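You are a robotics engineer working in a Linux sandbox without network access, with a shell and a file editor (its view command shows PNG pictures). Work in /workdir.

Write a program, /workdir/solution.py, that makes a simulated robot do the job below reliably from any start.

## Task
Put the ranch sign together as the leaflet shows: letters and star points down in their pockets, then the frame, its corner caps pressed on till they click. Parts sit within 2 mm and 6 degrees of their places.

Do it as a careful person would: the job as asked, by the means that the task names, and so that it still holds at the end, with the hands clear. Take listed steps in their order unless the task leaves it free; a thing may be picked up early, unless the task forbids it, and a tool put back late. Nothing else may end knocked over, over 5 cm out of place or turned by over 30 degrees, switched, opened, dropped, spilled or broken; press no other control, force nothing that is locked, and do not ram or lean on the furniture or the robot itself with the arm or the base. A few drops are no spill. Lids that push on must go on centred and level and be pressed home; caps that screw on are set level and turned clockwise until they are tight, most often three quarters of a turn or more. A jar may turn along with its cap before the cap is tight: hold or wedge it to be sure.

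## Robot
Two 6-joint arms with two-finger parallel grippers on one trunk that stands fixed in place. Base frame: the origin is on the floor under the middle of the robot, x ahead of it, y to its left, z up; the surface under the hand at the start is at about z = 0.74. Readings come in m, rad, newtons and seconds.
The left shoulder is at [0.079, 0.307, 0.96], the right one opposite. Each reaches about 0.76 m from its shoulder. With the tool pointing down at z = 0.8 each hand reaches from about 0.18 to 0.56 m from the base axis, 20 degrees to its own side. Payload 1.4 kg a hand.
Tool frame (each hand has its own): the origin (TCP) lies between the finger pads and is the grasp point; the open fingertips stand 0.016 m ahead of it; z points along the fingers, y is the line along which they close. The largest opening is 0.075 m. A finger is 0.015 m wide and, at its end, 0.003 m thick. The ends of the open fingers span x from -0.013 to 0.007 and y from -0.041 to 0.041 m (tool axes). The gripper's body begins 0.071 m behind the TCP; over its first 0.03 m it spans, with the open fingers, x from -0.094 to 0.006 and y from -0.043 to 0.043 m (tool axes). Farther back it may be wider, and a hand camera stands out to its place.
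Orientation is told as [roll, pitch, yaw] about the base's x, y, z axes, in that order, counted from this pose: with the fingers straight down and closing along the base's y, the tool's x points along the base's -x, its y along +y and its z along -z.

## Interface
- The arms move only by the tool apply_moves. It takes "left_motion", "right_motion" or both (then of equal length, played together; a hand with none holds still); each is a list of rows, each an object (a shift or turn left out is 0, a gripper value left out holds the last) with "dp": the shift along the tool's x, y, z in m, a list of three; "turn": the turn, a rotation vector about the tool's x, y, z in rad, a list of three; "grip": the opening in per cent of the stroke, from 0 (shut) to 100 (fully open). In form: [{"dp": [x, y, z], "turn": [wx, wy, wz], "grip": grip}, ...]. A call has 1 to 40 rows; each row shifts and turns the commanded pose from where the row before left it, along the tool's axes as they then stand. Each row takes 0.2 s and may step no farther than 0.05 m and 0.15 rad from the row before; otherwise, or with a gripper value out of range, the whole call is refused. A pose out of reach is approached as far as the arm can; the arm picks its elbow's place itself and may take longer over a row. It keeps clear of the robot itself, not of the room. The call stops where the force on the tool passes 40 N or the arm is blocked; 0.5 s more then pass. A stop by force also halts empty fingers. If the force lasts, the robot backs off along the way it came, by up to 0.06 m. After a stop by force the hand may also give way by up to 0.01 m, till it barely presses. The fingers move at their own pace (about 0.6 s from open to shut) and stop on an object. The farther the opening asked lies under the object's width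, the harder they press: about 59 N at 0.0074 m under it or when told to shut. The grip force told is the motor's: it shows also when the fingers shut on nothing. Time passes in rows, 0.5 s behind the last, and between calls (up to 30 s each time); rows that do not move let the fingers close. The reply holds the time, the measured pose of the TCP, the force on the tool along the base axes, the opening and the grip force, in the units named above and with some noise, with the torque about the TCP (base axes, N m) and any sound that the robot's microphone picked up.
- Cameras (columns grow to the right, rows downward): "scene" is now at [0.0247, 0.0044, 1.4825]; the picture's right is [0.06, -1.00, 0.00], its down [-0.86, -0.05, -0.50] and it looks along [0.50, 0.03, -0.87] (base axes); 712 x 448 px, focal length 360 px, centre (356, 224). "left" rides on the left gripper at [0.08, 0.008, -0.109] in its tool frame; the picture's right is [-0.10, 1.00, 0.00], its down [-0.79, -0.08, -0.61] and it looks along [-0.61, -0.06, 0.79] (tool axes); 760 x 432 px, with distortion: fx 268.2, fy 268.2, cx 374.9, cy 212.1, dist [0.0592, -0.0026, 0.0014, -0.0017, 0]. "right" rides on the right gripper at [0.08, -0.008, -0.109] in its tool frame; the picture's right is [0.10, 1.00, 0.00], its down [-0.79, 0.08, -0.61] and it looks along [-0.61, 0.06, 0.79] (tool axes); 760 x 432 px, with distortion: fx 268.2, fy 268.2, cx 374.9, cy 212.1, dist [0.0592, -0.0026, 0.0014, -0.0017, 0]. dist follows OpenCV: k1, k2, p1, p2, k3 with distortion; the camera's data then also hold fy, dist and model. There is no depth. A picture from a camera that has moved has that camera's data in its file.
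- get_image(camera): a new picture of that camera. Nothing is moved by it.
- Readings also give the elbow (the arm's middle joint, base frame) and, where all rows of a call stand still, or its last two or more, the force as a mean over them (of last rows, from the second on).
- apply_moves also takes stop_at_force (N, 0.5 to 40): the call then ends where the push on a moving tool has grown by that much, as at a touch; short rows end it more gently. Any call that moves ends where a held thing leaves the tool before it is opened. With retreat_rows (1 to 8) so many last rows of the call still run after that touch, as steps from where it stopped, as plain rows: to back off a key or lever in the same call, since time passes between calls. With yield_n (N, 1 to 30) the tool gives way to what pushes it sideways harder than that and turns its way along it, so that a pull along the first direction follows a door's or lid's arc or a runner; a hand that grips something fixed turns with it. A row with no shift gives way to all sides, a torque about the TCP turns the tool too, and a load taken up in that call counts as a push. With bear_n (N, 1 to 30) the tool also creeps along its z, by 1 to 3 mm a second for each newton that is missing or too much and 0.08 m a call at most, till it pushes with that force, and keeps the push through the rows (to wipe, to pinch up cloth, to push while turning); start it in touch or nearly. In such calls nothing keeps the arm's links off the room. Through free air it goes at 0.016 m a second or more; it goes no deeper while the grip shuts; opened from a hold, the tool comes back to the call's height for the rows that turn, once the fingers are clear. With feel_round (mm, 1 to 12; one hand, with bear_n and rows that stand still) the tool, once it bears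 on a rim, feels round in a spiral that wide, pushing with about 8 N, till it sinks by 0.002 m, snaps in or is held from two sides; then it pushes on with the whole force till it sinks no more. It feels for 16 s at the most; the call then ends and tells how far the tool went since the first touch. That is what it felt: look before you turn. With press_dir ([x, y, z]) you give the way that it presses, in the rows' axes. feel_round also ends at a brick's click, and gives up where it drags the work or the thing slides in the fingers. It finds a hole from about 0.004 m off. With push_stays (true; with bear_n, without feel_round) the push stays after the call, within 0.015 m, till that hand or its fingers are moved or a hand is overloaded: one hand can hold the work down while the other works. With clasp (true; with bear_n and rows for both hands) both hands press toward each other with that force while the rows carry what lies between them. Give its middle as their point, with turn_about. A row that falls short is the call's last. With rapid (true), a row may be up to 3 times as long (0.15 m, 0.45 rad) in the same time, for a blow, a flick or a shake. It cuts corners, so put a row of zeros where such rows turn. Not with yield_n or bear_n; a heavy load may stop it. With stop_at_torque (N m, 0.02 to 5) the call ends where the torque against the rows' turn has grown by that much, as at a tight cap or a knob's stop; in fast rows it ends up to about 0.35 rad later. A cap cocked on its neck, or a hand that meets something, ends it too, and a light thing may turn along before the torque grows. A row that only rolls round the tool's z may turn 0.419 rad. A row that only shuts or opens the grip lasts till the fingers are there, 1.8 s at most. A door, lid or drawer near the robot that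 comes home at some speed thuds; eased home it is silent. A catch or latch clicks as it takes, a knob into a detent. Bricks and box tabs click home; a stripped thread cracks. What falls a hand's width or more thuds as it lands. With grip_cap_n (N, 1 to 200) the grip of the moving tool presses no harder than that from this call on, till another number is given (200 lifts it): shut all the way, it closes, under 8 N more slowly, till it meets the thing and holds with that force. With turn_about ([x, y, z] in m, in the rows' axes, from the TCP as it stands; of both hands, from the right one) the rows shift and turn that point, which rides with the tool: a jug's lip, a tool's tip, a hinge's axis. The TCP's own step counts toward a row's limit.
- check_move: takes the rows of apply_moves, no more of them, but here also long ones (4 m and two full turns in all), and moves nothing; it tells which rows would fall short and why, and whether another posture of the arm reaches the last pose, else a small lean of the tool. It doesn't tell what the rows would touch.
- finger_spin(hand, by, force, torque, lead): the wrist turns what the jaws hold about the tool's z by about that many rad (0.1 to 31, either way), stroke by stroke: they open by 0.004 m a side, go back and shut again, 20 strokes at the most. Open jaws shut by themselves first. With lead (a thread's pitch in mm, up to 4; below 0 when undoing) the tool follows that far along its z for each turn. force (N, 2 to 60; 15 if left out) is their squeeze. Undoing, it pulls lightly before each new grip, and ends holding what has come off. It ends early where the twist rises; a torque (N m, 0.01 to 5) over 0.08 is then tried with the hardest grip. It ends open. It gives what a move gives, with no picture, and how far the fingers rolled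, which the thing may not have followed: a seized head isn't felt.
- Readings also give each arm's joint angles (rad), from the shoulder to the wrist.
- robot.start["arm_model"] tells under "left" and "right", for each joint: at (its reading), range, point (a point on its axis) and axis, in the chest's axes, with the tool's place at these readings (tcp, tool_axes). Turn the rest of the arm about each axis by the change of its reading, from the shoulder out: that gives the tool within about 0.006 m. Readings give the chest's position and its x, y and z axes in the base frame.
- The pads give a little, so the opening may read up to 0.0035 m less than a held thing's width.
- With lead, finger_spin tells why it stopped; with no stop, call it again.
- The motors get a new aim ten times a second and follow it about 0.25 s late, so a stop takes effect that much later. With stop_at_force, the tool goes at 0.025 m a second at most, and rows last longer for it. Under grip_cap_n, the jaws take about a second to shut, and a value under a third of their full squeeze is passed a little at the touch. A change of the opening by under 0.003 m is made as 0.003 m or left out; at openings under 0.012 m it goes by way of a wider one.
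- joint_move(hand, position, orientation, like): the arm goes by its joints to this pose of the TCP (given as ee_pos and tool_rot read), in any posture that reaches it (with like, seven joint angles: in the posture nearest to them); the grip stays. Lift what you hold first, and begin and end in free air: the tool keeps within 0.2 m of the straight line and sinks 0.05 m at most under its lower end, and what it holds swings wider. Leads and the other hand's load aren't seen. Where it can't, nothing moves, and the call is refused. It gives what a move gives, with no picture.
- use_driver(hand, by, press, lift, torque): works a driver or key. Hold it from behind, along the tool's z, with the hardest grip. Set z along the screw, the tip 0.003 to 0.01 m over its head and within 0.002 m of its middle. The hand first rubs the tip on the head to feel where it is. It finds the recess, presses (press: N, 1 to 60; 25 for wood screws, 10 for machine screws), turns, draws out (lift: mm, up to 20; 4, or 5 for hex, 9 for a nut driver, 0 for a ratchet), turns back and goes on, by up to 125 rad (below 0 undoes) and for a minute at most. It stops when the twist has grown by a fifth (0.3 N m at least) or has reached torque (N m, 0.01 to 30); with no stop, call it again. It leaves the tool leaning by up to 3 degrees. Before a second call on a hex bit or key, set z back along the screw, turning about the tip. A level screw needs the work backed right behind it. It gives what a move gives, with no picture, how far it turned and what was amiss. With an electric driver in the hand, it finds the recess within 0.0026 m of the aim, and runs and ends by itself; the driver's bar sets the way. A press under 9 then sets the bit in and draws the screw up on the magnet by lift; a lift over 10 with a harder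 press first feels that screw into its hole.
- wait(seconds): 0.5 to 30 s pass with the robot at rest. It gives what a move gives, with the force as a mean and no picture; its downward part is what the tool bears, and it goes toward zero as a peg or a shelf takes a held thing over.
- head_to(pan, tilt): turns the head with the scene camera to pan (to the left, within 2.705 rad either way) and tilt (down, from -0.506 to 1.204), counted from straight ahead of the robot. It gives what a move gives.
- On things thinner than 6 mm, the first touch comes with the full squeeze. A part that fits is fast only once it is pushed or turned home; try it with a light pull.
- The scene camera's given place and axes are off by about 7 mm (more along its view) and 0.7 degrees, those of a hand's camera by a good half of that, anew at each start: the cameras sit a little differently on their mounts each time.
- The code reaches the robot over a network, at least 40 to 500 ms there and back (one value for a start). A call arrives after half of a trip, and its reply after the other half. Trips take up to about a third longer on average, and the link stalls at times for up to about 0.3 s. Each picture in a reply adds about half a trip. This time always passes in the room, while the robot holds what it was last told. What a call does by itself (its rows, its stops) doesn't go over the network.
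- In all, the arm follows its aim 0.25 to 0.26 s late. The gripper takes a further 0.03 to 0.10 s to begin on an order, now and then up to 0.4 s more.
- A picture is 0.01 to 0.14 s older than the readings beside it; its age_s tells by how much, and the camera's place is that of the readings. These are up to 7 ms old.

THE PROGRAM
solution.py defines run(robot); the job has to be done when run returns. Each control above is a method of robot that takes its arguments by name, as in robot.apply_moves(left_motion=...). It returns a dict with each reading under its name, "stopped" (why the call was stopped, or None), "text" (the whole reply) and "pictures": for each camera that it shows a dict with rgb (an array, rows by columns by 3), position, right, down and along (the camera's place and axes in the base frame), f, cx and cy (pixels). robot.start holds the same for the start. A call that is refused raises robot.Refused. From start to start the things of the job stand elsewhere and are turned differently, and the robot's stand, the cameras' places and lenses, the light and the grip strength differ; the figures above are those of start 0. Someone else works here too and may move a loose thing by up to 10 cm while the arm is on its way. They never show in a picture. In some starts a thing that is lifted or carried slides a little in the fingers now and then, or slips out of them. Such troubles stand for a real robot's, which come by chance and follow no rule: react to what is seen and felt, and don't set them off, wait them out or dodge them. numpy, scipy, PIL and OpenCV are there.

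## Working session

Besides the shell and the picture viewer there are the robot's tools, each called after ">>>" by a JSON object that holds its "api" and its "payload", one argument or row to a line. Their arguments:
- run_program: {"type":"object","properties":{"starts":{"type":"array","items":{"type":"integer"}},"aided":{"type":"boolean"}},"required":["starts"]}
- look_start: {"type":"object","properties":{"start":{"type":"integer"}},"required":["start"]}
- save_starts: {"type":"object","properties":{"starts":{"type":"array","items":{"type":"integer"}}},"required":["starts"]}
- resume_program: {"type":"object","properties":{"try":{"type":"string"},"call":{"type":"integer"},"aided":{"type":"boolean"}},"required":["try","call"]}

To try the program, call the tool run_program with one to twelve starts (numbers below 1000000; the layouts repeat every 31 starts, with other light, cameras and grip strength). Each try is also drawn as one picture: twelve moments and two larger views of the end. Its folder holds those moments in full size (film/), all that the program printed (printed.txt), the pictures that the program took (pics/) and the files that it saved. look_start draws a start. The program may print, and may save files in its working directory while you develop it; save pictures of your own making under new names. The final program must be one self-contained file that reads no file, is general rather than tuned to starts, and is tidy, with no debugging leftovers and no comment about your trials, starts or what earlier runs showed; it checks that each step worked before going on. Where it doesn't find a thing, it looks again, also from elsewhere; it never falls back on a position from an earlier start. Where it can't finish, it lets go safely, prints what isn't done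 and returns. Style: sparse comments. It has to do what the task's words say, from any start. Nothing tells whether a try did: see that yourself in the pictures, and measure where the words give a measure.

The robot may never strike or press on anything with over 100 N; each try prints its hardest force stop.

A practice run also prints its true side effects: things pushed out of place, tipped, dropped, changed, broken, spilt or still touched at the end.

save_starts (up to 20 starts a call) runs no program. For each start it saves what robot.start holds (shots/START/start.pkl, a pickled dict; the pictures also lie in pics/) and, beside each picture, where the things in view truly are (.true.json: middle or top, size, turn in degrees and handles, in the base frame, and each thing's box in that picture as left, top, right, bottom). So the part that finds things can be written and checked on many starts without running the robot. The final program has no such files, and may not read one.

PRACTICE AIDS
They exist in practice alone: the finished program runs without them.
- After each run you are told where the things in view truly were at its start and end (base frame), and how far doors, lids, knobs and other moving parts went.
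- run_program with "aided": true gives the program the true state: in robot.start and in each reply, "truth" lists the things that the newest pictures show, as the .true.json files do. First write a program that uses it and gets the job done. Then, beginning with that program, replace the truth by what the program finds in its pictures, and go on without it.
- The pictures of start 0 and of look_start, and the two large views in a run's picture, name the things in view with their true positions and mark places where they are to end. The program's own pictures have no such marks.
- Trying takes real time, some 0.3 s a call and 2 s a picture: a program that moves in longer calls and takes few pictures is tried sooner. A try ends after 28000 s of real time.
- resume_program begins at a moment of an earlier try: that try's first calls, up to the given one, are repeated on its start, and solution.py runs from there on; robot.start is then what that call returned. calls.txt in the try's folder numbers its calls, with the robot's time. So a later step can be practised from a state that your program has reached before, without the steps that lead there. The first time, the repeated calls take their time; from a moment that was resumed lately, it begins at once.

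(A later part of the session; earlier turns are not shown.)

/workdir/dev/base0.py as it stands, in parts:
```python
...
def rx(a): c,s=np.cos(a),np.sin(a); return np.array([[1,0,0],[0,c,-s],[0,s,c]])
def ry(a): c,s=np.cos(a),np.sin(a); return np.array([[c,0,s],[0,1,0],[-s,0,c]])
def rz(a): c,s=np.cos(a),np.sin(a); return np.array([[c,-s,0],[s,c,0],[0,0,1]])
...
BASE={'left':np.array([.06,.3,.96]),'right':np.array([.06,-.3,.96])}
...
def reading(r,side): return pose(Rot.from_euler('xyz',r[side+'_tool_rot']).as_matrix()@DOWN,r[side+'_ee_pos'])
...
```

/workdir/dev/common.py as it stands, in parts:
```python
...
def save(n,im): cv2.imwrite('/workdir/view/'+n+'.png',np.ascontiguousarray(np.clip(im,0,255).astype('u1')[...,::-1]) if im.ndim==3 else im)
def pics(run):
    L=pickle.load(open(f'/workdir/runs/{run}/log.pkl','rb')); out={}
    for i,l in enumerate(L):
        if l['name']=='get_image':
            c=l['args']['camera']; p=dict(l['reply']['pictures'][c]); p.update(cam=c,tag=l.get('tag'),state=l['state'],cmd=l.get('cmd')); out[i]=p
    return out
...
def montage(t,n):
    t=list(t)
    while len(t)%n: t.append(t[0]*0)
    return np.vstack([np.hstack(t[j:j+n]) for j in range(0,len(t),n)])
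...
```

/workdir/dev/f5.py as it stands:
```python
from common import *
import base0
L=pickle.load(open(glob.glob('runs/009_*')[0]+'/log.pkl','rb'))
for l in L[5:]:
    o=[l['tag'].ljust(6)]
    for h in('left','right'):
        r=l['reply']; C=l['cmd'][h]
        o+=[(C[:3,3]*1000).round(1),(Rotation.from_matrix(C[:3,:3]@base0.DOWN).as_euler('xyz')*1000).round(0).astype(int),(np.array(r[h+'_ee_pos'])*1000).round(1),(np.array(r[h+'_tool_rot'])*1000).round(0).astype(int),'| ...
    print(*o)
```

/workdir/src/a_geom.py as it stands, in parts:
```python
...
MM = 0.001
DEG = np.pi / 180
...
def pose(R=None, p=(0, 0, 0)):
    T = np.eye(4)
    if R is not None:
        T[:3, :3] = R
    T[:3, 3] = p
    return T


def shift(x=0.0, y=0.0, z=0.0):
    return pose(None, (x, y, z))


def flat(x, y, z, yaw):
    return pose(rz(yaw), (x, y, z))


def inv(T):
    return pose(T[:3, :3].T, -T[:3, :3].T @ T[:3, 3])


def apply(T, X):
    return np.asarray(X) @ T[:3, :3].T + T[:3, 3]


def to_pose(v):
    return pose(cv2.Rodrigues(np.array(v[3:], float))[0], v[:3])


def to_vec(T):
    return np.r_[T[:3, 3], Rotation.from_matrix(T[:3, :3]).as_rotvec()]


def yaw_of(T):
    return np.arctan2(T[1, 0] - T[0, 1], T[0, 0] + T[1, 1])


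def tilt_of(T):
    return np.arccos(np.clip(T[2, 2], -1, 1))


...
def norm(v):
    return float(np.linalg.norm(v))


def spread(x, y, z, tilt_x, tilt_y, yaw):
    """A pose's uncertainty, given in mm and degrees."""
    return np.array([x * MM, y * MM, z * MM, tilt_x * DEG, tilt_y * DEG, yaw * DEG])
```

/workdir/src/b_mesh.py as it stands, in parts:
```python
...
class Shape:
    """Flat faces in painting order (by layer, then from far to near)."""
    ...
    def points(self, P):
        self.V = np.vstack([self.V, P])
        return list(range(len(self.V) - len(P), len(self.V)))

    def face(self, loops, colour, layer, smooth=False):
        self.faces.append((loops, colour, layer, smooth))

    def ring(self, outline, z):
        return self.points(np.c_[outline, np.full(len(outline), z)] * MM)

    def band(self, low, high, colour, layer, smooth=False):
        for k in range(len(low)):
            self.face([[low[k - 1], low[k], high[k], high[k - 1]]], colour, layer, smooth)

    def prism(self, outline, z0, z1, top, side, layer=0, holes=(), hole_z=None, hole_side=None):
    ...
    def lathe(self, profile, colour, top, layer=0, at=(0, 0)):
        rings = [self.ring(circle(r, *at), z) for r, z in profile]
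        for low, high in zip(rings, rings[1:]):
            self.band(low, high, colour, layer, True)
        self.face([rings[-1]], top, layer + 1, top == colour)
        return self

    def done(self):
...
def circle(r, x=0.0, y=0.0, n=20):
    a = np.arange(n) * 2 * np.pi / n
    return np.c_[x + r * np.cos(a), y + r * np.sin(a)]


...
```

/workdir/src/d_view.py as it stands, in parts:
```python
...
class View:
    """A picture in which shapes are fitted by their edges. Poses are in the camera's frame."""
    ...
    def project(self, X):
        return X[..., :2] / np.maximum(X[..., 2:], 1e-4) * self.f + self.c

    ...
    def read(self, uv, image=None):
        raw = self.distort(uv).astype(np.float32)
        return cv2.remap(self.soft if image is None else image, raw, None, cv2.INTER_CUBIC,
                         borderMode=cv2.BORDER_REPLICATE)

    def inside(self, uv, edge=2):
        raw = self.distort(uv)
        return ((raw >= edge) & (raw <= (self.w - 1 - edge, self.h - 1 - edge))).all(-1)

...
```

```bash
cd /workdir; sed -i "s/l\['tag'\].ljust/l.get('tag','').ljust/" dev/f5.py; python dev/f5.py
```

```text
       [450. 250. 840.] [   0 -100    0] [448.9 248.1 842.6] [  -3 -105   -9] | [ 550. -200.  840.] [   0 -500  300] [ 546.1 -200.1  841.5] [  -7 -494  298] |
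pre    [450. 250. 840.] [   3 -100  -30] [449.5 247.9 841.8] [  -4 -105  -23] | [ 550. -200.  840.] [ -30 -500  300] [ 547.6 -201.6  842.1] [ -25 -496  300] |
rz/rx  [450. 250. 840.] [   3 -100  -32] [449.5 248.3 842. ] [  -4 -105  -23] | [ 550. -200.  840.] [ -32 -500  300] [ 547.4 -200.9  842. ] [ -22 -496  302] |
rz/rx  [450. 250. 840.] [   3 -100  -34] [449.4 248.  841.9] [  -2 -105  -26] | [ 550. -200.  840.] [ -34 -500  300] [ 548.5 -201.   842.4] [ -31 -499  302] |
rz/rx  [450. 250. 840.] [   4 -100  -36] [449.5 248.  841.9] [  -2 -105  -26] | [ 550. -200.  840.] [ -36 -500  300] [ 548.5 -200.9  842.3] [ -31 -499  302] |
rz/rx  [450. 250. 840.] [   4 -100  -38] [450.8 246.9 842.3] [   0 -106  -31] | [ 550. -200.  840.] [ -38 -500  300] [ 548.5 -200.9  842.3] [ -31 -499  302] |
rz/rx  [450. 250. 840.] [   4 -100  -40] [450.7 248.3 841.7] [   0 -105  -35] | [ 550. -200.  840.] [ -40 -500  300] [ 548.5 -200.8  842.3] [ -31 -499  302] |
rz/rx  [450. 250. 840.] [   4 -100  -42] [450.9 248.4 841.8] [   0 -107  -35] | [ 550. -200.  840.] [ -42 -500  300] [ 548.7 -201.2  842.4] [ -37 -499  302] |
rz/rx  [450. 250. 840.] [   4 -100  -44] [450.9 248.4 841.8] [   0 -107  -35] | [ 550. -200.  840.] [ -44 -500  300] [ 548.8 -201.2  842.5] [ -37 -499  302] |
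rz/rx  [450. 250. 840.] [   5 -100  -46] [450.9 248.4 841.8] [   0 -107  -35] | [ 550. -200.  840.] [ -46 -500  300] [ 548.8 -201.1  842.5] [ -37 -499  302] |
rz/rx  [450. 250. 840.] [   5 -100  -48] [450.9 248.5 841.8] [   0 -107  -38] | [ 550. -200.  840.] [ -48 -500  300] [ 548.9 -201.3  842.5] [ -42 -499  302] |
rz/rx  [450. 250. 840.] [   5 -100  -50] [450.9 248.5 841.8] [   0 -107  -38] | [ 550. -200.  840.] [ -50 -500  300] [ 548.9 -201.3  842.5] [ -42 -499  302] |
rz/rx  [450. 250. 840.] [   5 -100  -52] [451.  248.8 841.9] [   0 -107  -38] | [ 550. -200.  840.] [ -52 -500  300] [ 548.9 -201.2  842.6] [ -42 -499  302] |
rz/rx  [450. 250. 840.] [   5 -100  -54] [450.9 248.2 841.8] [   0 -107  -40] | [ 550. -200.  840.] [ -54 -500  300] [ 549.  -201.5  842.7] [ -49 -499  300] |
rz/rx  [450. 250. 840.] [   6 -100  -56] [450.9 248.6 841.8] [   2 -106  -51] | [ 550. -200.  840.] [ -56 -500  300] [ 549.  -201.5  842.6] [ -49 -499  300] |
rz/rx  [450. 250. 840.] [   6 -100  -58] [450.9 248.6 841.8] [   2 -106  -51] | [ 550. -200.  840.] [ -58 -500  300] [ 549.  -201.4  842.6] [ -49 -499  300] |
rz/rx  [450. 250. 840.] [   6 -100  -60] [450.9 248.6 841.8] [   2 -106  -51] | [ 550. -200.  840.] [ -60 -500  300] [ 548.9 -201.9  842.6] [ -54 -498  300] |
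rz/rx  [450. 250. 840.] [   6 -100  -62] [451.  248.6 841.8] [   2 -106  -51] | [ 550. -200.  840.] [ -62 -500  300] [ 548.9 -201.8  842.7] [ -54 -498  300] |
rz/rx  [450. 250. 840.] [   6 -100  -64] [451.  248.6 841.8] [   2 -106  -51] | [ 550. -200.  840.] [ -64 -500  300] [ 548.9 -201.8  842.7] [ -54 -499  300] |
rz/rx  [450. 250. 840.] [   7 -100  -66] [451.  248.6 841.8] [   2 -106  -51] | [ 550. -200.  840.] [ -66 -500  300] [ 548.9 -201.7  842.7] [ -54 -499  300] |
rz/rx  [450. 250. 840.] [   7 -100  -68] [450.8 249.  842.1] [   3 -107  -63] | [ 550. -200.  840.] [ -68 -500  300] [ 551.8 -201.2  843.6] [ -63 -510  302] |
rz/rx  [450. 250. 840.] [   7 -100  -70] [450.8 249.  842.1] [   3 -107  -63] | [ 550. -200.  840.] [ -70 -500  300] [ 551.8 -201.2  843.5] [ -63 -510  302] |
rz/rx  [450. 250. 840.] [   7 -100  -72] [450.8 249.  842.1] [   3 -107  -63] | [ 550. -200.  840.] [ -72 -500  300] [ 551.7 -201.1  843.4] [ -63 -510  302] |
rz/rx  [450. 250. 840.] [   7 -100  -74] [450.9 249.  842. ] [   3 -107  -63] | [ 550. -200.  840.] [ -74 -500  300] [ 551.6 -201.   843.3] [ -66 -508  302] |
pre    [450. 250. 840.] [  7 -70 -74] [449.2 249.2 842.3] [  4 -84 -68] | [ 547.4 -190.4  839.4] [ -74 -500  300] [ 549.3 -191.   843.4] [ -66 -510  302] |
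ry/y   [450. 250. 840.] [  7 -68 -74] [449.5 249.6 841.7] [  4 -77 -66] | [ 547.3 -190.1  839.3] [ -74 -500  300] [ 549.3 -190.9  843.4] [ -66 -510  302] |
ry/y   [450. 250. 840.] [  7 -66 -74] [449.8 249.6 841.9] [  4 -78 -66] | [ 547.2 -189.8  839.3] [ -74 -500  300] [ 549.1 -190.5  843.2] [ -66 -510  302] |
ry/y   [450. 250. 840.] [  7 -64 -74] [449.8 249.6 841.9] [  4 -78 -66] | [ 547.2 -189.5  839.3] [ -74 -500  300] [ 549.1 -190.4  843.2] [ -66 -508  302] |
ry/y   [450. 250. 840.] [  7 -62 -74] [450.5 249.9 842.1] [  5 -72 -66] | [ 547.1 -189.2  839.3] [ -74 -500  300] [ 549.  -190.   843.2] [ -66 -508  301] |
ry/y   [450. 250. 840.] [  7 -60 -74] [450.5 249.4 842.1] [  5 -71 -68] | [ 547.  -188.9  839.3] [ -74 -500  300] [ 549.1 -189.6  843.2] [ -66 -508  301] |
ry/y   [450. 250. 840.] [  7 -58 -74] [450.5 249.4 842.1] [  5 -71 -68] | [ 546.9 -188.6  839.2] [ -74 -500  300] [ 549.1 -189.5  843.2] [ -66 -508  301] |
ry/y   [450. 250. 840.] [  7 -56 -74] [450.6 249.4 842.1] [  5 -71 -68] | [ 546.8 -188.3  839.2] [ -74 -500  300] [ 549.  -189.2  843.2] [ -64 -508  301] |
ry/y   [450. 250. 840.] [  7 -54 -74] [449.9 250.1 842.4] [  5 -64 -70] | [ 546.8 -188.1  839.2] [ -74 -500  300] [ 549.  -189.1  843.2] [ -64 -508  301] |
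ry/y   [450. 250. 840.] [  7 -52 -74] [450.1 249.9 842.5] [  5 -64 -70] | [ 546.7 -187.8  839.2] [ -74 -500  300] [ 548.5 -188.7  843.2] [ -64 -508  301] |
ry/y   [450. 250. 840.] [  7 -50 -74] [450.2 249.9 842.6] [  5 -66 -70] | [ 546.6 -187.5  839.2] [ -74 -500  300] [ 548.4 -188.4  843.2] [ -64 -508  301] |
ry/y   [450. 250. 840.] [  7 -48 -74] [450.9 249.4 842.2] [  5 -61 -70] | [ 546.5 -187.2  839.1] [ -74 -500  300] [ 548.4 -188.4  843.2] [ -64 -508  301] |
ry/y   [450. 250. 840.] [  7 -46 -74] [450.7 249.8 842.1] [  5 -60 -70] | [ 546.5 -186.9  839.1] [ -74 -500  300] [ 548.5 -188.1  843.1] [ -64 -508  301] |
ry/y   [450. 250. 840.] [  7 -44 -74] [450.7 249.8 842.1] [  5 -60 -70] | [ 546.4 -186.6  839.1] [ -74 -500  300] [ 548.4 -187.9  843.1] [ -64 -508  301] |
ry/y   [450. 250. 840.] [  7 -42 -74] [450.2 249.9 842.2] [  5 -52 -70] | [ 546.3 -186.3  839.1] [ -74 -500  300] [ 548.4 -187.7  843.1] [ -65 -508  302] |
ry/y   [450. 250. 840.] [  7 -40 -74] [450.4 249.9 842.3] [  5 -52 -70] | [ 546.2 -186.   839.1] [ -74 -500  300] [ 548.4 -187.7  843. ] [ -65 -508  302] |
ry/y   [450. 250. 840.] [  7 -38 -74] [450.4 249.9 842.3] [  5 -52 -70] | [ 546.1 -185.7  839. ] [ -74 -500  300] [ 548.3 -187.6  843. ] [ -65 -508  302] |
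ry/y   [450. 250. 840.] [  7 -36 -74] [450.5 249.9 842.3] [  5 -52 -70] | [ 546.1 -185.5  839. ] [ -74 -500  300] [ 548.2 -186.3  843.1] [ -65 -508  302] |
ry/y   [450. 250. 840.] [  7 -34 -74] [450.  249.9 842.7] [  5 -47 -70] | [ 546.  -185.2  839. ] [ -74 -500  300] [ 548.2 -186.3  843. ] [ -65 -508  302] |
ry/y   [450. 250. 840.] [  7 -32 -74] [450.1 249.9 842.7] [  5 -47 -70] | [ 545.9 -184.9  839. ] [ -74 -500  300] [ 548.1 -186.   843. ] [ -64 -508  300] |
ry/y   [450. 250. 840.] [  7 -30 -74] [450.1 249.8 842.7] [  5 -47 -70] | [ 545.8 -184.6  839. ] [ -74 -500  300] [ 548.1 -186.   843. ] [ -65 -508  302] |
ry/y   [450. 250. 840.] [  7 -28 -74] [451.  249.9 842.1] [  5 -42 -70] | [ 545.7 -184.3  838.9] [ -74 -500  300] [ 548.  -185.8  842.9] [ -64 -508  300] |
ry/y   [450. 250. 840.] [  7 -26 -74] [450.8 249.9 842. ] [  5 -40 -70] | [ 545.7 -184.   838.9] [ -74 -500  300] [ 547.7 -185.6  842.7] [ -65 -508  302] |
pre    [450.3 250.1 828. ] [  7 -26 -74] [453.1 249.6 835. ] [  5 -45 -70] | [ 537.3 -186.6  834.1] [ -74 -500  300] [ 536.2 -187.9  828.1] [ -65 -482  300] |
z/x    [450.3 250.1 827.7] [  7 -26 -74] [453.  249.8 835. ] [  5 -45 -70] | [ 537.  -186.7  834. ] [ -74 -500  300] [ 536.1 -187.9  827.6] [ -65 -482  300] |
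z/x    [450.3 250.1 827.4] [  7 -26 -74] [452.8 249.7 834.3] [  5 -44 -70] | [ 536.8 -186.8  833.8] [ -74 -500  300] [ 536.  -187.9  827.6] [ -65 -482  300] |
z/x    [450.3 250.1 827.1] [  7 -26 -74] [452.8 249.7 834.2] [  5 -44 -70] | [ 536.5 -186.8  833.7] [ -74 -500  300] [ 535.8 -188.   827.4] [ -65 -482  300] |
z/x    [450.3 250.1 826.8] [  7 -26 -74] [452.7 249.8 834.2] [  5 -44 -70] | [ 536.3 -186.9  833.6] [ -74 -500  300] [ 535.3 -188.1  827. ] [ -65 -480  300] |
z/x    [450.4 250.1 826.5] [  7 -26 -74] [452.7 249.8 834.1] [  5 -44 -70] | [ 536.  -187.   833.4] [ -74 -500  300] [ 535.3 -188.1  827. ] [ -65 -480  300] |
z/x    [450.4 250.1 826.2] [  7 -26 -74] [452.4 250.  832.5] [  5 -40 -70] | [ 535.8 -187.1  833.3] [ -74 -500  300] [ 535.2 -188.   827. ] [ -65 -480  300] |
z/x    [450.4 250.1 825.9] [  7 -26 -74] [452.4 250.  832.5] [  5 -40 -70] | [ 535.5 -187.1  833.1] [ -74 -500  300] [ 534.4 -188.   826.7] [ -65 -480  300] |
z/x    [450.4 250.1 825.6] [  7 -26 -74] [452.7 249.6 832.3] [  6 -42 -70] | [ 535.3 -187.2  833. ] [ -74 -500  300] [ 534.4 -188.   826.8] [ -65 -480  300] |
z/x    [450.4 250.1 825.3] [  7 -26 -74] [452.7 249.6 832.2] [  6 -42 -70] | [ 535.  -187.3  832.8] [ -74 -500  300] [ 534.4 -188.   826.8] [ -65 -480  300] |
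z/x    [450.4 250.1 825. ] [  7 -26 -74] [452.6 249.6 832.2] [  6 -42 -70] | [ 534.8 -187.4  832.7] [ -74 -500  300] [ 533.5 -188.3  826.4] [ -65 -480  300] |
z/x    [450.4 250.1 824.7] [  7 -26 -74] [452.6 249.6 832.1] [  6 -42 -70] | [ 534.5 -187.5  832.5] [ -74 -500  300] [ 533.2 -188.3  825.5] [ -65 -480  300] |
z/x    [450.4 250.1 824.4] [  7 -26 -74] [452.2 249.6 830.2] [  5 -40 -70] | [ 534.3 -187.5  832.4] [ -74 -500  300] [ 533.1 -188.3  825.5] [ -65 -480  300] |
z/x    [450.4 250.1 824.1] [  7 -26 -74] [452.1 249.9 830. ] [  5 -38 -70] | [ 534.  -187.6  832.3] [ -74 -500  300] [ 533.1 -188.3  825.5] [ -65 -480  300] |
z/x    [450.4 250.1 823.8] [  7 -26 -74] [452.  249.6 829.9] [  5 -38 -70] | [ 533.8 -187.7  832.1] [ -74 -500  300] [ 532.5 -188.6  826. ] [ -65 -480  300] |
z/x    [450.4 250.1 823.5] [  7 -26 -74] [452.  249.7 829.9] [  5 -38 -70] | [ 533.5 -187.8  832. ] [ -74 -500  300] [ 532.5 -188.6  826. ] [ -65 -480  300] |
z/x    [450.4 250.1 823.2] [  7 -26 -74] [452.  250.1 829.3] [  5 -40 -68] | [ 533.3 -187.8  831.8] [ -74 -500  300] [ 532.4 -188.6  826. ] [ -65 -480  300] |
z/x    [450.4 250.1 822.9] [  7 -26 -74] [451.9 249.7 829.2] [  5 -40 -70] | [ 533.  -187.9  831.7] [ -74 -500  300] [ 532.1 -188.8  825.1] [ -64 -481  300] |
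z/x    [450.5 250.1 822.6] [  7 -26 -74] [452.6 249.7 828.6] [  5 -42 -70] | [ 532.8 -188.   831.5] [ -74 -500  300] [ 532.  -188.7  825. ] [ -65 -480  300] |
z/x    [450.5 250.1 822.3] [  7 -26 -74] [452.5 249.7 828.6] [  5 -40 -70] | [ 532.5 -188.1  831.4] [ -74 -500  300] [ 532.  -188.7  825. ] [ -65 -480  300] |
z/x    [450.5 250.1 822. ] [  7 -26 -74] [452.5 249.7 828.5] [  5 -40 -70] | [ 532.3 -188.2  831.3] [ -74 -500  300] [ 531.6 -188.9  824.7] [ -65 -482  300] |
z/x    [450.5 250.1 821.7] [  7 -26 -74] [452.7 249.8 828.1] [  5 -42 -70] | [ 532.  -188.2  831.1] [ -74 -500  300] [ 531.2 -188.8  824.8] [ -65 -480  300] |
z/x    [450.5 250.1 821.4] [  7 -26 -74] [452.7 249.7 828.1] [  5 -40 -70] | [ 531.8 -188.3  831. ] [ -74 -500  300] [ 530.4 -188.7  824.5] [ -65 -480  300] |
```

```bash
cd /workdir; cat > src/c_parts.py <<'EOF'


# ---------------------------------------------------------------- the kit (mm; x right and y up on the sign)

TABLE_Z, FACE_Z = 0.74, 0.7575
POCKET, PIN_TOP = 4.4, 24.5
PINS = box(149, 103)
LETTERS = {
    "R": ([(-20, -26), (-9, -26), (-9, -6), (-2, -6), (7.5, -26), (20, -26), (10, -4.2), (18, 2), (18, 19),
           (11, 26), (-20, 26)], [[(-9, 4.6), (7.2, 4.6), (7.2, 15.8), (-9, 15.8)]]),
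    "A": ([(-21, -26), (-9.7, -26), (-7, -16), (7, -16), (9.7, -26), (21, -26), (7, 26), (-7, 26)],
          [[(-4.7, -6.4), (4.7, -6.4), (0.8, 9), (-0.8, 9)]]),
    "N": ([(-20, -26), (-9, -26), (-9, 2), (-7, 2), (8, -26), (20, -26), (20, 26), (9, 26), (9, -2), (7, -2),
           (-8, 26), (-20, 26)], []),
    "C": ([(-20, -18), (-12, -26), (12, -26), (20, -18), (20, -8), (9, -8), (9, -15), (-9, -15), (-9, 15),
           (9, 15), (9, 8), (20, 8), (20, 18), (12, 26), (-12, 26), (-20, 18)], []),
    "H": ([(-20, -26), (-9, -26), (-9, -5.5), (9, -5.5), (9, -26), (20, -26), (20, 26), (9, 26), (9, 5.5),
           (-9, 5.5), (-9, 26), (-20, 26)], []),
}
KITE = np.array([(0, -23), (10.9, -8.25), (0.9, 23.1), (-0.9, 23.1), (-10.9, -8.25)])
KITE_POCKET = np.array([(0, -23.6), (11.13, -8.05), (0, 27.1), (-11.13, -8.05)])
WOOD, WOOD_SIDE, BORE, IRON = (235, 175, 100), (130, 85, 40), (70, 40, 20), (50, 48, 46)


def grown(outline, by):
    P = np.array(outline, float)
    n = (np.roll(P, -1, 0) - P)[:, ::-1] * (1, -1)
    n /= np.linalg.norm(n, axis=1, keepdims=True)
    m = np.roll(n, 1, 0)
    return P + by * (n + m) / (1 + (n * m).sum(1, keepdims=True))


def star_shape():
    s = Shape()
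    low, high, apex = s.ring(KITE, 0), s.ring(KITE, 16.8), s.ring([(0, -8.2)], 22.9)[0]
    s.band(low, high, (120, 30, 25), 0)
    for k in range(len(KITE)):
        s.face([[high[k - 1], high[k], apex]], (190, 55, 45), 1)
    return s


def rail_shape(half, lap_on_top):
    s, holes = Shape(), [circle(4.4, x) for x in (11 - half, half - 11)]
    for z, layer in ((0, 0), (8, 2)):
        if (z > 0) == lap_on_top:
            s.prism(box(half, 11), z, z + 8, WOOD, WOOD_SIDE, layer, holes, None, BORE)
        else:
            s.prism(box(half - 22.3, 11), z, z + 8, WOOD, WOOD_SIDE, layer)
    return s


class Kind:
    """A sort of part. Its frame lies in the middle of its underside; period is its symmetry about z."""

    def __init__(self, name, shape, outline, height, period, places):
        self.name, self.shape, self.period = name, shape.done(), period
        self.outline, self.height = np.array(outline, float) * MM, height * MM
        self.radius = np.linalg.norm(self.outline, axis=1).max()
        self.places = [flat(x * MM, y * MM, z * MM, yaw) for x, y, z, yaw in places]


LETTER_KINDS = [Kind(name, Shape().prism(line, 0, 18, (235, 220, 185), (125, 95, 55), 0, holes), line, 18,
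                     2 * np.pi / (1 + (name in "NH")), [(51 * (k - 2), -53.62, -POCKET, 0)])
                for k, (name, (line, holes)) in enumerate(LETTERS.items())]
STAR = Kind("star point", star_shape(), KITE, 23, 2 * np.pi,
            [(-27.8 * np.sin(a), 30.3 + 27.8 * np.cos(a), -POCKET, a) for a in np.arange(5) * 72 * DEG])
SHORT = Kind("short rail", rail_shape(114, False), box(114, 11), 16, np.pi,
             [(x, 0, 0, np.pi / 2) for x in (149, -149)])
LONG = Kind("long rail", rail_shape(160, True), box(160, 11), 16, np.pi, [(0, y, 0, 0) for y in (103, -103)])
CAP = Kind("cap", Shape().lathe([(9.9, 0), (9.9, 11.7), (8.6, 13.7), (5.2, 15.5), (0.5, 16)], IRON, IRON),
           circle(10), 16, 0, [(x, y, 16, 0) for x, y in PINS])
KINDS = LETTER_KINDS + [STAR, SHORT, LONG, CAP]


def board_shape():
    pockets = [grown(LETTERS[k.name][0], 0.27) + k.places[0][:2, 3] / MM for k in LETTER_KINDS]
    pockets += [KITE_POCKET @ T[:2, :2].T + T[:2, 3] / MM for T in STAR.places]
    s = Shape().prism(box(178.9, 132.8), -17.5, -8.4, (205, 150, 90), (120, 80, 40))
    s.face([s.ring(box(140, 95), -POCKET)], (160, 100, 55), 2)
    return s.prism(box(160, 114.2), -8.4, 0, (105, 72, 52), (40, 22, 12), 3, pockets, -POCKET).done()


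def pin_shape(foot):
    return Shape().lathe([(4, foot), (4, PIN_TOP - 1), (3, PIN_TOP)], (130, 100, 55), (235, 195, 135)).done()


BOARD, PIN = board_shape(), {foot: pin_shape(foot) for foot in (0, 8, 16)}

# The left gripper's outlines as its camera sees them (tool axes, mm), each with the way it goes as the jaws open.
PALM = [(0, [(-0.1, -39.7, -70.7), (0.5, 42.9, -70.8), (-0.5, 42.9, -79.7), (-14.3, 52.2, -83.5),
             (-13.9, 53.2, -120), (-13.8, -47.8, -120), (-17.8, -47.1, -74.1), (2.4, -35.4, -75.6)]),
        (1, [(5.7, -35, -64.8), (7.9, -32.2, -64.5), (5.9, 23.9, -63.1), (4.1, 25.3, -69.1), (-23.5, 25.5, -69),
             (-18.2, -35.6, -70.2), (7.3, -34.9, -69.6)])]
FINGERS = [(-1, [(6, -0.2, 15.6), (6.2, -2.8, 15.5), (6.6, -7.4, -12.1), (6.9, -24.7, -54.2), (7, -24.6, -62.3),
                 (-44.3, -24.6, -62.4), (-46.7, 5.2, -62.5), (-52.3, -1.9, -40.8), (-17.5, -0.2, 1.6),
                 (-4.5, 0, 15.5)]),
           (1, [(6.2, 0.1, 14.9), (-4.4, 0.1, 15.3), (-17.6, 0.1, 0.9), (-45.1, 1.9, -30.6), (-40.6, -2.4, -61.8),
                (4, 25.4, -69.2), (6.2, 23.7, -49.7), (6.7, 7.5, -12.2), (6.3, 2.7, 15.7)])]


def gripper_shape(outlines, sign, width):
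    s = Shape()
    for way, line in outlines:
        P = (np.array(line) * MM + (0, way * width / 2, 0)) * (1, sign, 1)
        facing = np.cross(P, np.roll(P, -1, 0)).sum(0) @ (lens_place(sign)[:3, 3] - P.mean(0)) > 0
        s.face([s.points(P)[::1 if facing else -1]], (52, 50, 48), 0)
    return s.done()


def lens_place(sign):
    axes = [(-0.0979 * sign, 0.9952, 0), (-0.7862, -0.0774 * sign, -0.6131), (-0.6101, -0.06 * sign, 0.7901)]
    u, _, v = np.linalg.svd(np.array(axes).T)
    return pose(u @ v, (0.0803, 0.0079 * sign, -0.1088))
EOF
cat > dev/s1.py <<'EOF'
from common import *
for s in (7,11,17,19,12,26,2,6):
    p=pics(f'007_start{s}')[3]; 
    save(f's{s}',p['rgb'])
save('a',montage([pics(f'007_start{s}')[3]['rgb'] for s in(7,11,17,12)],2))
EOF
python dev/s1.py
```

```text
(no output)
```

View /workdir/view/a.png

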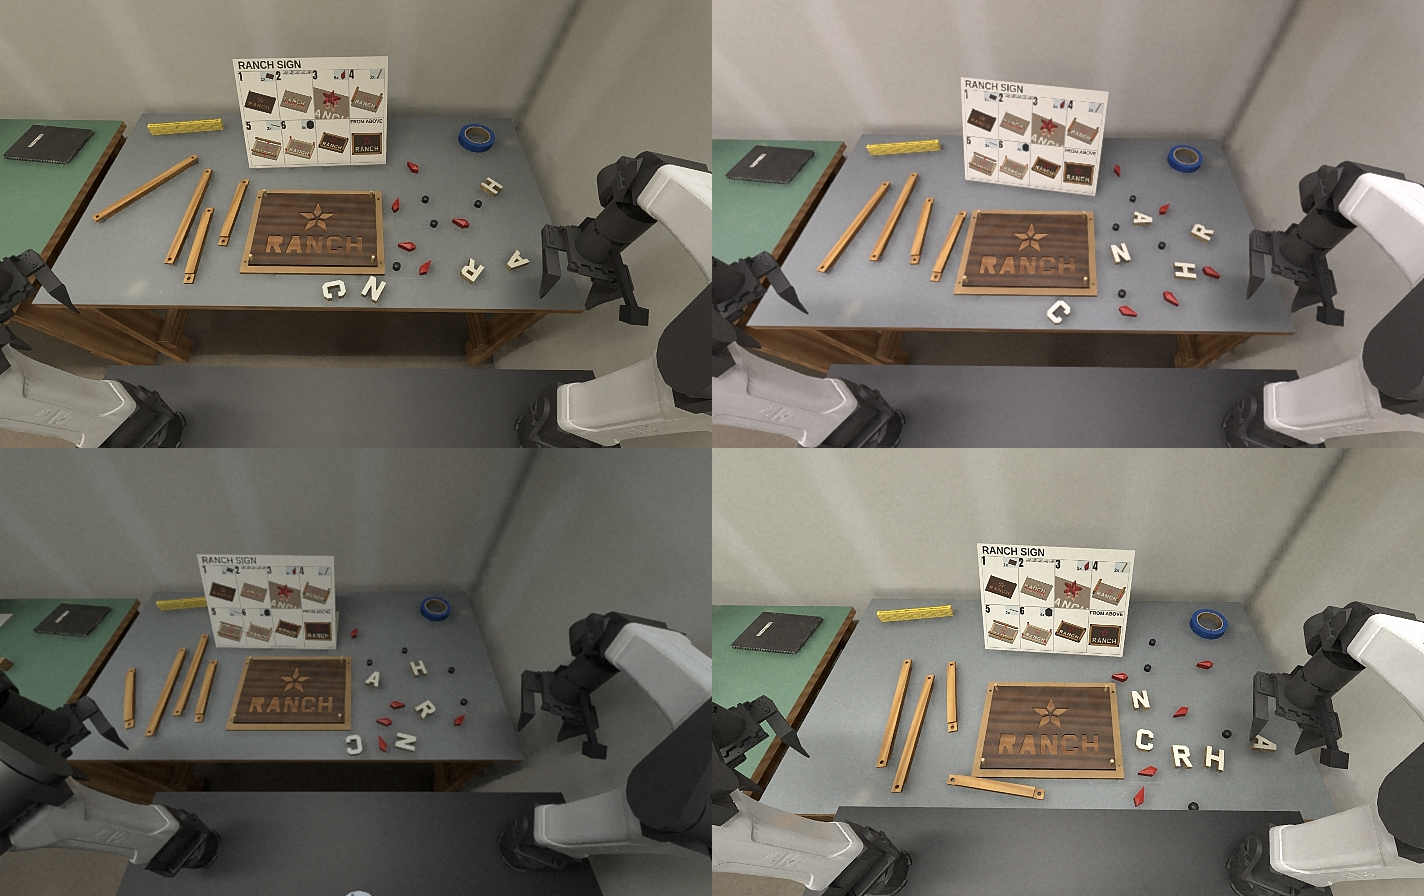

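```bash
cd /workdir; cat > src/e_arm.py <<'EOF'


# ---------------------------------------------------------------- arms

DOWN = np.diag([-1.0, 1, -1])
UPPER, FORE, BEND, WRIST = 0.264, np.hypot(0.245, 0.06), np.arctan2(0.06, 0.245), 0.074
GRIP = np.array([0.044, 0, 0.1663])
JOINT_LOW = np.array([-1.9, -1.5, 0.0, -1.53, -1.53, -2.05])
JOINT_HIGH = np.array([1.9, 2.05, 3.05, 1.53, 1.53, 2.05])
STROKE = 0.075


def tool(p, heading=0.0, lean=0.0, bank=0.0):
    return pose(rz(heading) @ rx(bank) @ ry(-lean) @ DOWN, p)


def forward(q):
    """The tool's pose seen from the shoulder, and gravity's torque on each joint."""
    a, s, e, w, v, r = q
    pitch = np.pi - s - e - w
    elbow = UPPER * np.sin(s)
    wrist = elbow + FORE * np.sin(s + e - BEND)
    hub = np.array([0.02 + wrist + WRIST * np.sin(pitch), 0,
                    UPPER * np.cos(s) + FORE * np.cos(s + e - BEND) - WRIST * np.cos(pitch)])
    link = ry(-pitch)
    R = link @ rx(v) @ DOWN @ rz(r)
    arm = R @ (0.009, 0, 0.056)
    hand, twist = hub[0] - 0.02 + arm[0], np.array([-arm[1], arm[0], 0])
    load = 9.8 * np.array([0, 0.65 * elbow + 0.55 * (elbow + wrist) + 1.3 * hand,
                           0.55 * (wrist - elbow) + 1.3 * (hand - elbow), 1.3 * (hand - wrist),
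                           1.3 * twist @ link[:, 0], 1.3 * twist @ R[:, 2]])
    return pose(rz(a) @ R, rz(a) @ (hub + R @ GRIP)), load


def backward(T):
    """Joint angles for tool poses seen from the shoulder, and how much reach is left (m)."""
    R = T[..., :3, :3]
    x, y, z = np.moveaxis(T[..., :3, 3] - R @ GRIP, -1, 0)
    a = np.arctan2(y, x)
    c, s = np.cos(a)[..., None], np.sin(a)[..., None]
    out, side = c * R[..., 0, :] + s * R[..., 1, :], c * R[..., 1, :] - s * R[..., 0, :]
    pitch = np.arctan2(out[..., 2], -R[..., 2, 2])
    x, z = np.hypot(x, y) - 0.02 - WRIST * np.sin(pitch), z + WRIST * np.cos(pitch)
    fold = np.arccos(np.clip((x * x + z * z - UPPER ** 2 - FORE ** 2) / (2 * UPPER * FORE), -1, 1))
    lift = np.arctan2(x, z) - np.arctan2(FORE * np.sin(fold), UPPER + FORE * np.cos(fold))
    q = [a, lift, fold + BEND, np.pi - pitch - lift - fold - BEND, np.arcsin(side[..., 2].clip(-1, 1)),
         np.arctan2(side[..., 0], side[..., 1])]
    return np.stack(q, -1), UPPER + FORE - np.hypot(x, z)
EOF
cat > dev/f6.py <<'EOF'
from common import *
import base0
D=[]
for run in ('005_start0','006_start0','006_start4'):
    L=pickle.load(open(f'runs/{run}/log.pkl','rb')); last={}
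    for l in L:
        if l['name'] not in('apply_moves','joint_move') or 'cmd' not in l: continue
        for h in('left','right'):
            B=shift(*-base0.BASE[h]); q,sl=backward(B@base0.reading(l['reply'],h)); qc,sl=backward(B@l['cmd'][h])
            assert abs(forward(q)[0]-B@base0.reading(l['reply'],h)).max()<2e-3
            if h in last and (h+'_motion' in l['args'] or l['args'].get('hand')==h) and sl>.006: D.append(np.c_[qc-q,qc-last[h],forward(q)[1],q])
            last[h]=qc
D=np.array(D); print(D.shape)
for j in range(6):
    d=D[:,j]; d=d[abs(d[:,1])>.06]; sg=np.sign(d[:,1]); A=np.c_[np.ones(len(d)),d[:,2],sg,sg*abs(d[:,2])]
    x=least_squares(lambda x:(A@x-d[:,0])/.003,np.zeros(4),loss='soft_l1').x
    print(j,len(d),(x*1000).round(2),'res',round(1000*np.std(A@x-d[:,0]),1),'tau',d[:,2].min().round(2),d[:,2].max().round(2))
p=pics('007_start12')[3]; v=View(p); T=v.told
for uv in((128,359),(560,362),(113,400)):
    d=T[:3,:3]@np.r_[(np.array(uv)-v.c)/v.f,1]
    print([(T[:3,3]+d*(z-T[2,3])/d[2]).round(3) for z in(.85,.893)])
print(pickle.load(open('shots/0/start.pkl','rb'))['arm_model']['left'])
EOF
python dev/f6.py
```

```text
(153, 6, 4)
0 124 [ -5.9  -46.87   4.84   0.  ] res 357.6 tau 0.0 0.0
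1 124 [125.68 -13.99 102.01  -8.8 ] res 268.7 tau 1.55 12.89
2 133 [-53.86  13.15 -12.06   6.  ] res 471.7 tau 3.04 5.43
3 102 [ 4.68 62.58  1.96 64.92] res 189.2 tau -0.44 0.85
4 13 [   2.84  173.53   11.29 -212.24] res 119.5 tau -0.03 0.15
5 131 [   -38.5  -36761.2      14.9    2067.29] res 663.1 tau -0.01 0.04
[array([0.167, 0.443, 0.85 ]), array([0.158, 0.414, 0.893])]
[array([ 0.162, -0.395,  0.85 ]), array([ 0.153, -0.368,  0.893])]
[array([0.097, 0.441, 0.85 ]), array([0.093, 0.411, 0.893])]
{'at': [-0.36181, 0.11502, 0.0, 1.80153, 1.22836, 1.58755, -0.36128], 'range': [[-2.58309, 3.01942], [-1.53589, 2.05949], [0.0, 0.0], [0.03491, 3.05433], [-1.53589, 1.53589], [0.03491, 3.10669], [-2.05949, 2.05949]], 'point': [[0.06, 0.3, -0.0409], [0.0787, 0.3071, 0.0], [0.0787, 0.3071, 0.0], [0.1071, 0.3178, 0.2623], [0.3417, 0.4066, 0.2356], [0.3784, 0.4205, 0.1615], [0.3411, 0.407, 0.1263]], 'axis': [[0.0, 0.0, -1.0], [-0.354, 0.9353, 0.0], [0.0, 0.0, 0.0], [-0.354, 0.9353, 0.0], [-0.354, 0.9353, 0.0], [0.9353, 0.354, -0.0035], [0.0092, -0.0144, 0.9999]], 'slides': [False, False, False, False, False, False, False], 'tcp': [0.2959, 0.4089, -0.0042], 'tool_axes': [[-1.0, -0.0006, 0.0092], [-0.0005, 0.9999, 0.0144], [-0.0092, 0.0144, -0.9999]]}
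```

```bash
cd /workdir; sed -i 's/d=d\[abs(d\[:,1\])>.06\]/d=d[(abs(d[:,1])>.06)\&(abs(D[:,:,0]).max(1)<.06)]/' dev/f6.py; sed -i '/^p=pics/,$d' dev/f6.py; cat >> dev/f6.py <<'EOF'
print((abs(D[:,:,0]).max(1)<.06).astype(int)); print(D[10:16,:,0],D[10:16,:,3])
EOF
python dev/f6.py
```

```text
(153, 6, 4)
0 63 [0.26 0.   3.91 0.  ] res 3.3 tau 0.0 0.0
1 61 [-1.24 -0.08  6.24  0.96] res 7.9 tau 4.19 12.89
2 68 [ 9.46 -3.3   1.4   2.21] res 16.0 tau 3.09 5.43
3 54 [ 2.54 -1.44  7.5  -9.47] res 10.0 tau -0.14 0.85
4 6 [   0.68  177.23   11.65 -255.05] res 5.2 tau -0.03 0.11
5 66 [  -1.88  784.24    7.64 -959.65] res 4.0 tau -0.0 0.0
[0 0 1 1 0 1 1 1 1 0 1 0 1 1 1 1 1 1 1 1 1 1 1 1 1 1 1 1 1 1 1 0 0 0 0 0 0 0 0 0 0 0 0 0 0 0 0 0 0 0 0 0 0 0 0 0 0 0 0 0 0 1 1 1 1 1 1 1 1 1 1 1 1 1 1 1 1 1 1 1 1 1 1 1 1 1 1 1 1 1 1 1 1 1 1 1 1 1 1
 1 1 1 1 1 1 1 1 1 1 1 1 1 1 1 1 1 0 0 0 0 0 0 0 0 0 0 0 0 0 0 0 0 0 0 0 0 0 0 0 0 0 0 0 0 0 0 0 0 0 0 0 0 0]
[[ 0.0046 -0.009  -0.0363  0.0153 -0.0185  0.0002]
 [ 0.0037  0.0297 -0.062   0.032  -0.0139  0.0086]
 [ 0.0015 -0.0196  0.      0.006  -0.0136 -0.0044]
 [ 0.0058 -0.0079 -0.0249  0.0156 -0.0145 -0.0089]
 [ 0.0096  0.0139 -0.0311  0.022  -0.0174  0.0066]
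 [ 0.0067 -0.0147 -0.0125  0.0154 -0.0204  0.0016]] [[-0.156   1.0979  0.8435  0.8839  0.0702 -0.1425]
 [-0.544   1.1208  0.7519  1.2692  0.0139  1.021 ]
 [-0.6342  0.816   1.3553  0.9839  0.0136  0.9417]
 [-0.1482  0.6383  1.626   0.8946  0.0145 -1.4335]
 [-0.0043  0.8039  1.3479  0.985   0.0174 -1.3013]
 [ 0.1055  0.799   1.3476  1.0068  0.0204  0.1105]]
```

```bash
cd /workdir; cat >> src/e_arm.py <<'EOF'


class Link:
    """The robot and its newest readings."""

    def __init__(self, robot):
        self.robot, self.now = robot, robot.start

    def call(self, name, **args):
        self.now = getattr(self.robot, name)(**args)
        return self.now

    def picture(self, camera):
        return View(self.robot.get_image(camera=camera)["pictures"][camera])


class Body:
    """Where an arm truly is, given its joint readings: a Kalman filter fed by the hand's camera.

    The state holds joint offsets, joint flex, the shoulder's place, the lens's place on the hand,
    and a remainder that holds only near the present posture.
    """

    FLEX = np.array([0, 0.0005, 0.001, 0.008, 0.008, 0.008])
    REST = spread(0.7, 0.7, 0.7, 0.2, 0.2, 0.2)
    NOISE = spread(0.12, 0.12, 0.12, 0.04, 0.04, 0.04)

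    def __init__(self, sign):
        self.shoulder, self.lens = np.array([0.06, 0.3 * sign, 0.96]), lens_place(sign)
        self.z = np.r_[np.zeros(6), self.FLEX, np.zeros(15)]
        self.P = np.diag(np.r_[np.full(6, 0.03), 0.7 * self.FLEX + 1e-6, 0.012, 0.012, 0.001,
                               spread(2.3, 2.3, 4.5, 0.25, 0.25, 0.25), self.REST] ** 2)
        self.q = np.zeros(6)

    def hand(self, q, z=None):
        z = self.z if z is None else z
        T = forward(q + z[:6] + z[6:12] * forward(q)[1])[0]
        T[:3, 3] += self.shoulder + z[12:15]
        return T @ to_pose(z[21:])

    def mount(self, z=None):
        return self.lens @ to_pose((self.z if z is None else z)[15:21])

    def camera(self, z=None):
        return self.hand(self.q, z) @ self.mount(z)

    def rough(self, T):
        """Readings and spare reach for any number of true tool poses."""
        q, slack = backward(shift(*-(self.shoulder + self.z[12:15])) @ T @ inv(to_pose(self.z[21:])))
        return q - self.z[:6], slack

    def readings(self, T):
        q = aim = self.rough(T)[0]
        for _ in range(2):
            q = aim - self.z[6:12] * forward(q)[1]
        return q

    def arrive(self, q):
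        keep = np.exp(-norm(q - self.q) / 0.8)
        fade = np.r_[np.ones(21), np.full(6, keep)]
        self.q, self.z, self.P = q, self.z * fade, self.P * np.outer(fade, fade)
        self.P[21:, 21:] += np.diag((1 - keep ** 2) * self.REST ** 2 + self.NOISE ** 2)

    def slopes(self, seen):
        """How the pose that seen(state) gives changes with the state."""
        back = inv(seen(self.z))
        return np.array([to_vec(back @ seen(self.z + d)) for d in 1e-5 * np.eye(len(self.z))]).T / 1e-5

    def doubt(self, frame):
        J = self.slopes(lambda z: inv(self.camera(z)) @ frame)
        return J @ self.P @ J.T

    def learn(self, seen, found, noise):
        before = self.z
        for _ in range(3):
            J = self.slopes(seen)
            gain = self.P @ J.T @ np.linalg.inv(J @ self.P @ J.T + noise)
            miss = to_vec(inv(seen(self.z)) @ found)
            self.z = before + gain @ (miss + J @ (self.z - before))
            if norm(miss) < 0.01:
                break
        self.P = self.P - gain @ J @ self.P
        self.P = (self.P + self.P.T) / 2


class Arm:
    """Moves one arm between true poses. The motors' aim leads each joint by its friction."""

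    FRICTION = np.array([4, 16, 9, 6, 7, 7]) * 0.001
    SAG = np.array([0, -3, 0, -1, 0, 0]) * 0.001

    def __init__(self, link, side):
        self.link, self.side, self.sign = link, side, 1 if side == "left" else -1
        self.body, self.held, self.width = Body(self.sign), None, STROKE
        self.take_readings()
        self.aim, self.play = self.body.q.copy(), np.zeros(6)

    def reading(self, name):
        return self.link.now[self.side + "_" + name]

    def take_readings(self):
        R = Rotation.from_euler("xyz", self.reading("tool_rot")).as_matrix() @ DOWN
        self.body.arrive(backward(pose(R, self.reading("ee_pos") - self.body.shoulder))[0])
        self.width = self.reading("gripper_width")

    @property
    def at(self):
        return self.body.hand(self.body.q)

    def picture(self):
        view = self.link.picture(self.side)
        self.body.arrive(backward(shift(*-self.body.shoulder) @ view.told @ inv(self.body.lens))[0])
        return view

    def send(self, aims, opening=None, **options):
        """Plays joint aims, a row each; returns why the call stopped, if it did."""
        rows = []
        for aim in aims:
            while norm(aim - self.aim) > 0 or not rows:
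                part = 1.0
                while True:
                    step = to_vec(inv(forward(self.aim)[0]) @ forward(self.aim + part * (aim - self.aim))[0])
                    if norm(step[:3]) < 0.049 and norm(step[3:]) < 0.148:
                        break
                    part *= 0.8
                self.aim = aim if part == 1 else self.aim + part * (aim - self.aim)
                rows.append({"dp": step[:3].tolist(), "turn": step[3:].tolist()})
            if len(rows) < len(aims) and aim is aims[-1]:
                rows.append({"dp": [0, 0, 0]})
        if opening is not None:
            rows[0]["grip"] = float(np.clip(100 * opening / STROKE, 0, 100))
        for k in range(0, len(rows), 40):
            stopped = self.link.call("apply_moves", **{self.side + "_motion": rows[k:k + 40]}, **options)["stopped"]
            self.take_readings()
            if stopped:
                self.aim, self.play = self.body.q.copy(), np.zeros(6)
                return stopped

    def follow(self, path, afresh=False, opening=None, firm=1.0, **options):
        """Goes through these joint readings. The present lead is kept, unless it is set afresh."""
        last, aims = self.body.q, []
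        lead = self.SAG if afresh else self.aim - last - self.play * self.FRICTION
        for q in path:
            self.play = np.clip(self.play + (q - last) / 0.001, -1, 1)
            aims.append(q + lead + firm * self.play * self.FRICTION)
            last = q
        return self.send(aims + aims[-1:], opening, **options)

    def line(self, A, B, pace):
        """Readings along a straight line, slowing toward its end."""
        w = to_vec(inv(A) @ B)
        n = int(np.ceil(max(norm(w[:3]) / pace, norm(w[3:]) / 0.13, 1e-6)))
        parts = list(np.arange(1, n + 1) / n)
        if norm(w[:3]) > 0.012:
            parts[-1:] = [1 - 0.35 / n, 1]
        return [self.body.readings(A @ to_pose(w * s)) for s in parts]

    def go(self, T, pace=0.02, **options):
        return self.follow(self.line(self.at, T, pace), **options)

    def settle(self, T, within=1.0 * MM, turned=0.6 * DEG, point=(0, 0, 0), tries=4):
        """Corrects by the readings till a point of the tool is where it would be at T."""
        for _ in range(tries):
            here = self.at
            twist = to_vec(inv(here) @ T)[3:]
            if norm(apply(here, point) - apply(T, point)) < within and np.abs(twist).max() < turned:
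                return True
            goal = here @ to_pose(np.r_[0, 0, 0, twist * (np.abs(twist) > 0.7 * turned)])
            goal[:3, 3] += apply(T, point) - apply(goal, point)
            if self.follow([self.body.q + self.body.readings(goal) - self.body.readings(here)]):
                break
        return False

    def jump(self, T):
        self.aim, self.play = self.body.readings(T), np.zeros(6)
        told = forward(self.aim)[0]
        self.link.call("joint_move", hand=self.side, position=(told[:3, 3] + self.body.shoulder).tolist(),
                       orientation=Rotation.from_matrix(told[:3, :3] @ DOWN).as_euler("xyz").tolist())
        self.take_readings()

    def grip(self, opening, force=200):
        self.send([self.aim], opening, grip_cap_n=force)
EOF
python - <<'EOF'
import re
s=open('/workdir/src/a_geom.py').read()
s=s.replace("return np.r_[T[:3, 3], Rotation.from_matrix(T[:3, :3]).as_rotvec()]","return np.r_[T[:3, 3], Rotation.from_matrix(T[:3, :3]).as_rotvec()]")
open('/workdir/src/a_geom.py','w').write(s)
EOF
cat > dev/s2.py <<'EOF'
from common import *
def rectify(v,cam,z,x0,x1,y0,y1,cell):
    X,Y=np.meshgrid(np.arange(x0,x1,cell),np.arange(y0,y1,cell))
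    P=apply(inv(cam),np.stack([X,Y,np.full(X.shape,z)],-1)); uv=v.project(P)
    return v.read(uv),v.inside(uv)&(P[...,2]>0)
def board_items(B): return [(BOARD,B)]+[(PIN[0],B@shift(*p*MM)) for p in PINS]
t=[]
for s in range(31):
    d=pickle.load(open(f'shots/{s}/start.pkl','rb')); v=View(d['pictures']['scene']); cam=v.told
    im,ok=rectify(v,cam,FACE_Z,.1,.9,-.5,.7,.004)
    r,g,b=np.moveaxis(im,-1,0); m=((r>1.3*b)&(r>1.12*g)&ok).astype('f4')
    sc=cv2.blur(m,(66,89))*2-cv2.blur(m,(76,99))*1.0
    j,i=np.unravel_index(sc.argmax(),sc.shape); B=flat(.1+i*.004,-.5+j*.004,FACE_Z,-np.pi/2)
    T=inv(cam)@B
    f=v.fit([(s_,inv(cam)@t_) for s_,t_ in board_items(B)],range(5),T,spread(15,15,8,.7,.7,2),(16,8,3,2),3)
    W=cam@f.T; B=flat(W[0,3],W[1,3],FACE_Z,yaw_of(W)); cam2=B@inv(f.T)
    print(s,round(f.share,2),f.count,W[:3,3].round(3),round(yaw_of(W)/DEG,1),round(tilt_of(W)/DEG,1),end=' | \n' if s%2 else ' | ')
    im,ok=rectify(v,cam2,TABLE_Z,W[0,3]-.35,W[0,3]+.6,W[1,3]-.8,W[1,3]+.8,.005)
    if s<16: t.append(im.transpose(1,0,2)[::-1,::-1][:188,:318])
save('a',montage(t,4))
EOF
python dev/s2.py
```

```text
0 0.92 816 [0.48  0.115 0.759] -89.8 0.1 | 1 0.71 553 [0.442 0.058 0.767] -90.1 0.8 | 
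2 0.61 435 [0.439 0.047 0.761] -90.1 0.5 | 3 0.7 606 [ 0.436 -0.004  0.776] -89.1 1.1 | 
4 0.68 538 [0.384 0.054 0.76 ] -89.7 0.4 | 5 0.72 560 [0.488 0.151 0.75 ] -89.7 0.1 | 
6 0.05 35 [0.096 0.694 0.755] -90.1 0.4 | 7 0.68 552 [0.547 0.108 0.758] -90.4 0.9 | 
8 0.08 43 [0.112 0.678 0.76 ] -90.2 0.1 | 9 0.75 707 [0.428 0.1   0.758] -90.4 0.4 | 
10 0.63 545 [0.43  0.101 0.746] -89.8 0.4 | 11 0.6 473 [0.483 0.104 0.754] -90.6 0.7 | 
12 0.71 593 [0.385 0.046 0.772] -90.5 0.4 | 13 0.68 544 [0.392 0.047 0.76 ] -90.1 0.5 | 
14 0.64 537 [0.428 0.058 0.756] -90.8 0.7 | 15 0.57 483 [0.442 0.003 0.76 ] -89.7 0.5 | 
16 0.9 668 [0.425 0.104 0.754] -90.6 0.5 | 17 0.57 401 [0.49  0.196 0.763] -90.0 0.1 | 
18 0.6 461 [0.477 0.165 0.772] -89.7 0.6 | 19 0.48 377 [0.492 0.002 0.751] -90.5 0.7 | 
20 0.74 611 [0.491 0.149 0.761] -89.6 0.1 | 21 0.8 679 [0.38  0.209 0.752] -89.5 0.1 | 
22 0.84 699 [0.379 0.151 0.747] -90.3 0.3 | 23 0.73 673 [0.381 0.038 0.754] -90.8 0.2 | 
24 0.89 776 [0.388 0.004 0.768] -90.4 0.5 | 25 0.9 760 [0.435 0.154 0.748] -90.2 0.7 | 
26 0.14 128 [0.305 0.103 0.759] -90.3 0.5 | 27 0.88 642 [0.394 0.101 0.753] -90.4 0.1 | 
28 0.64 509 [0.429 0.004 0.76 ] -89.5 0.4 | 29 0.64 549 [0.491 0.105 0.755] -90.2 0.3 | 
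30 0.78 662 [0.436 0.102 0.749] -90.4 0.6 | 
```

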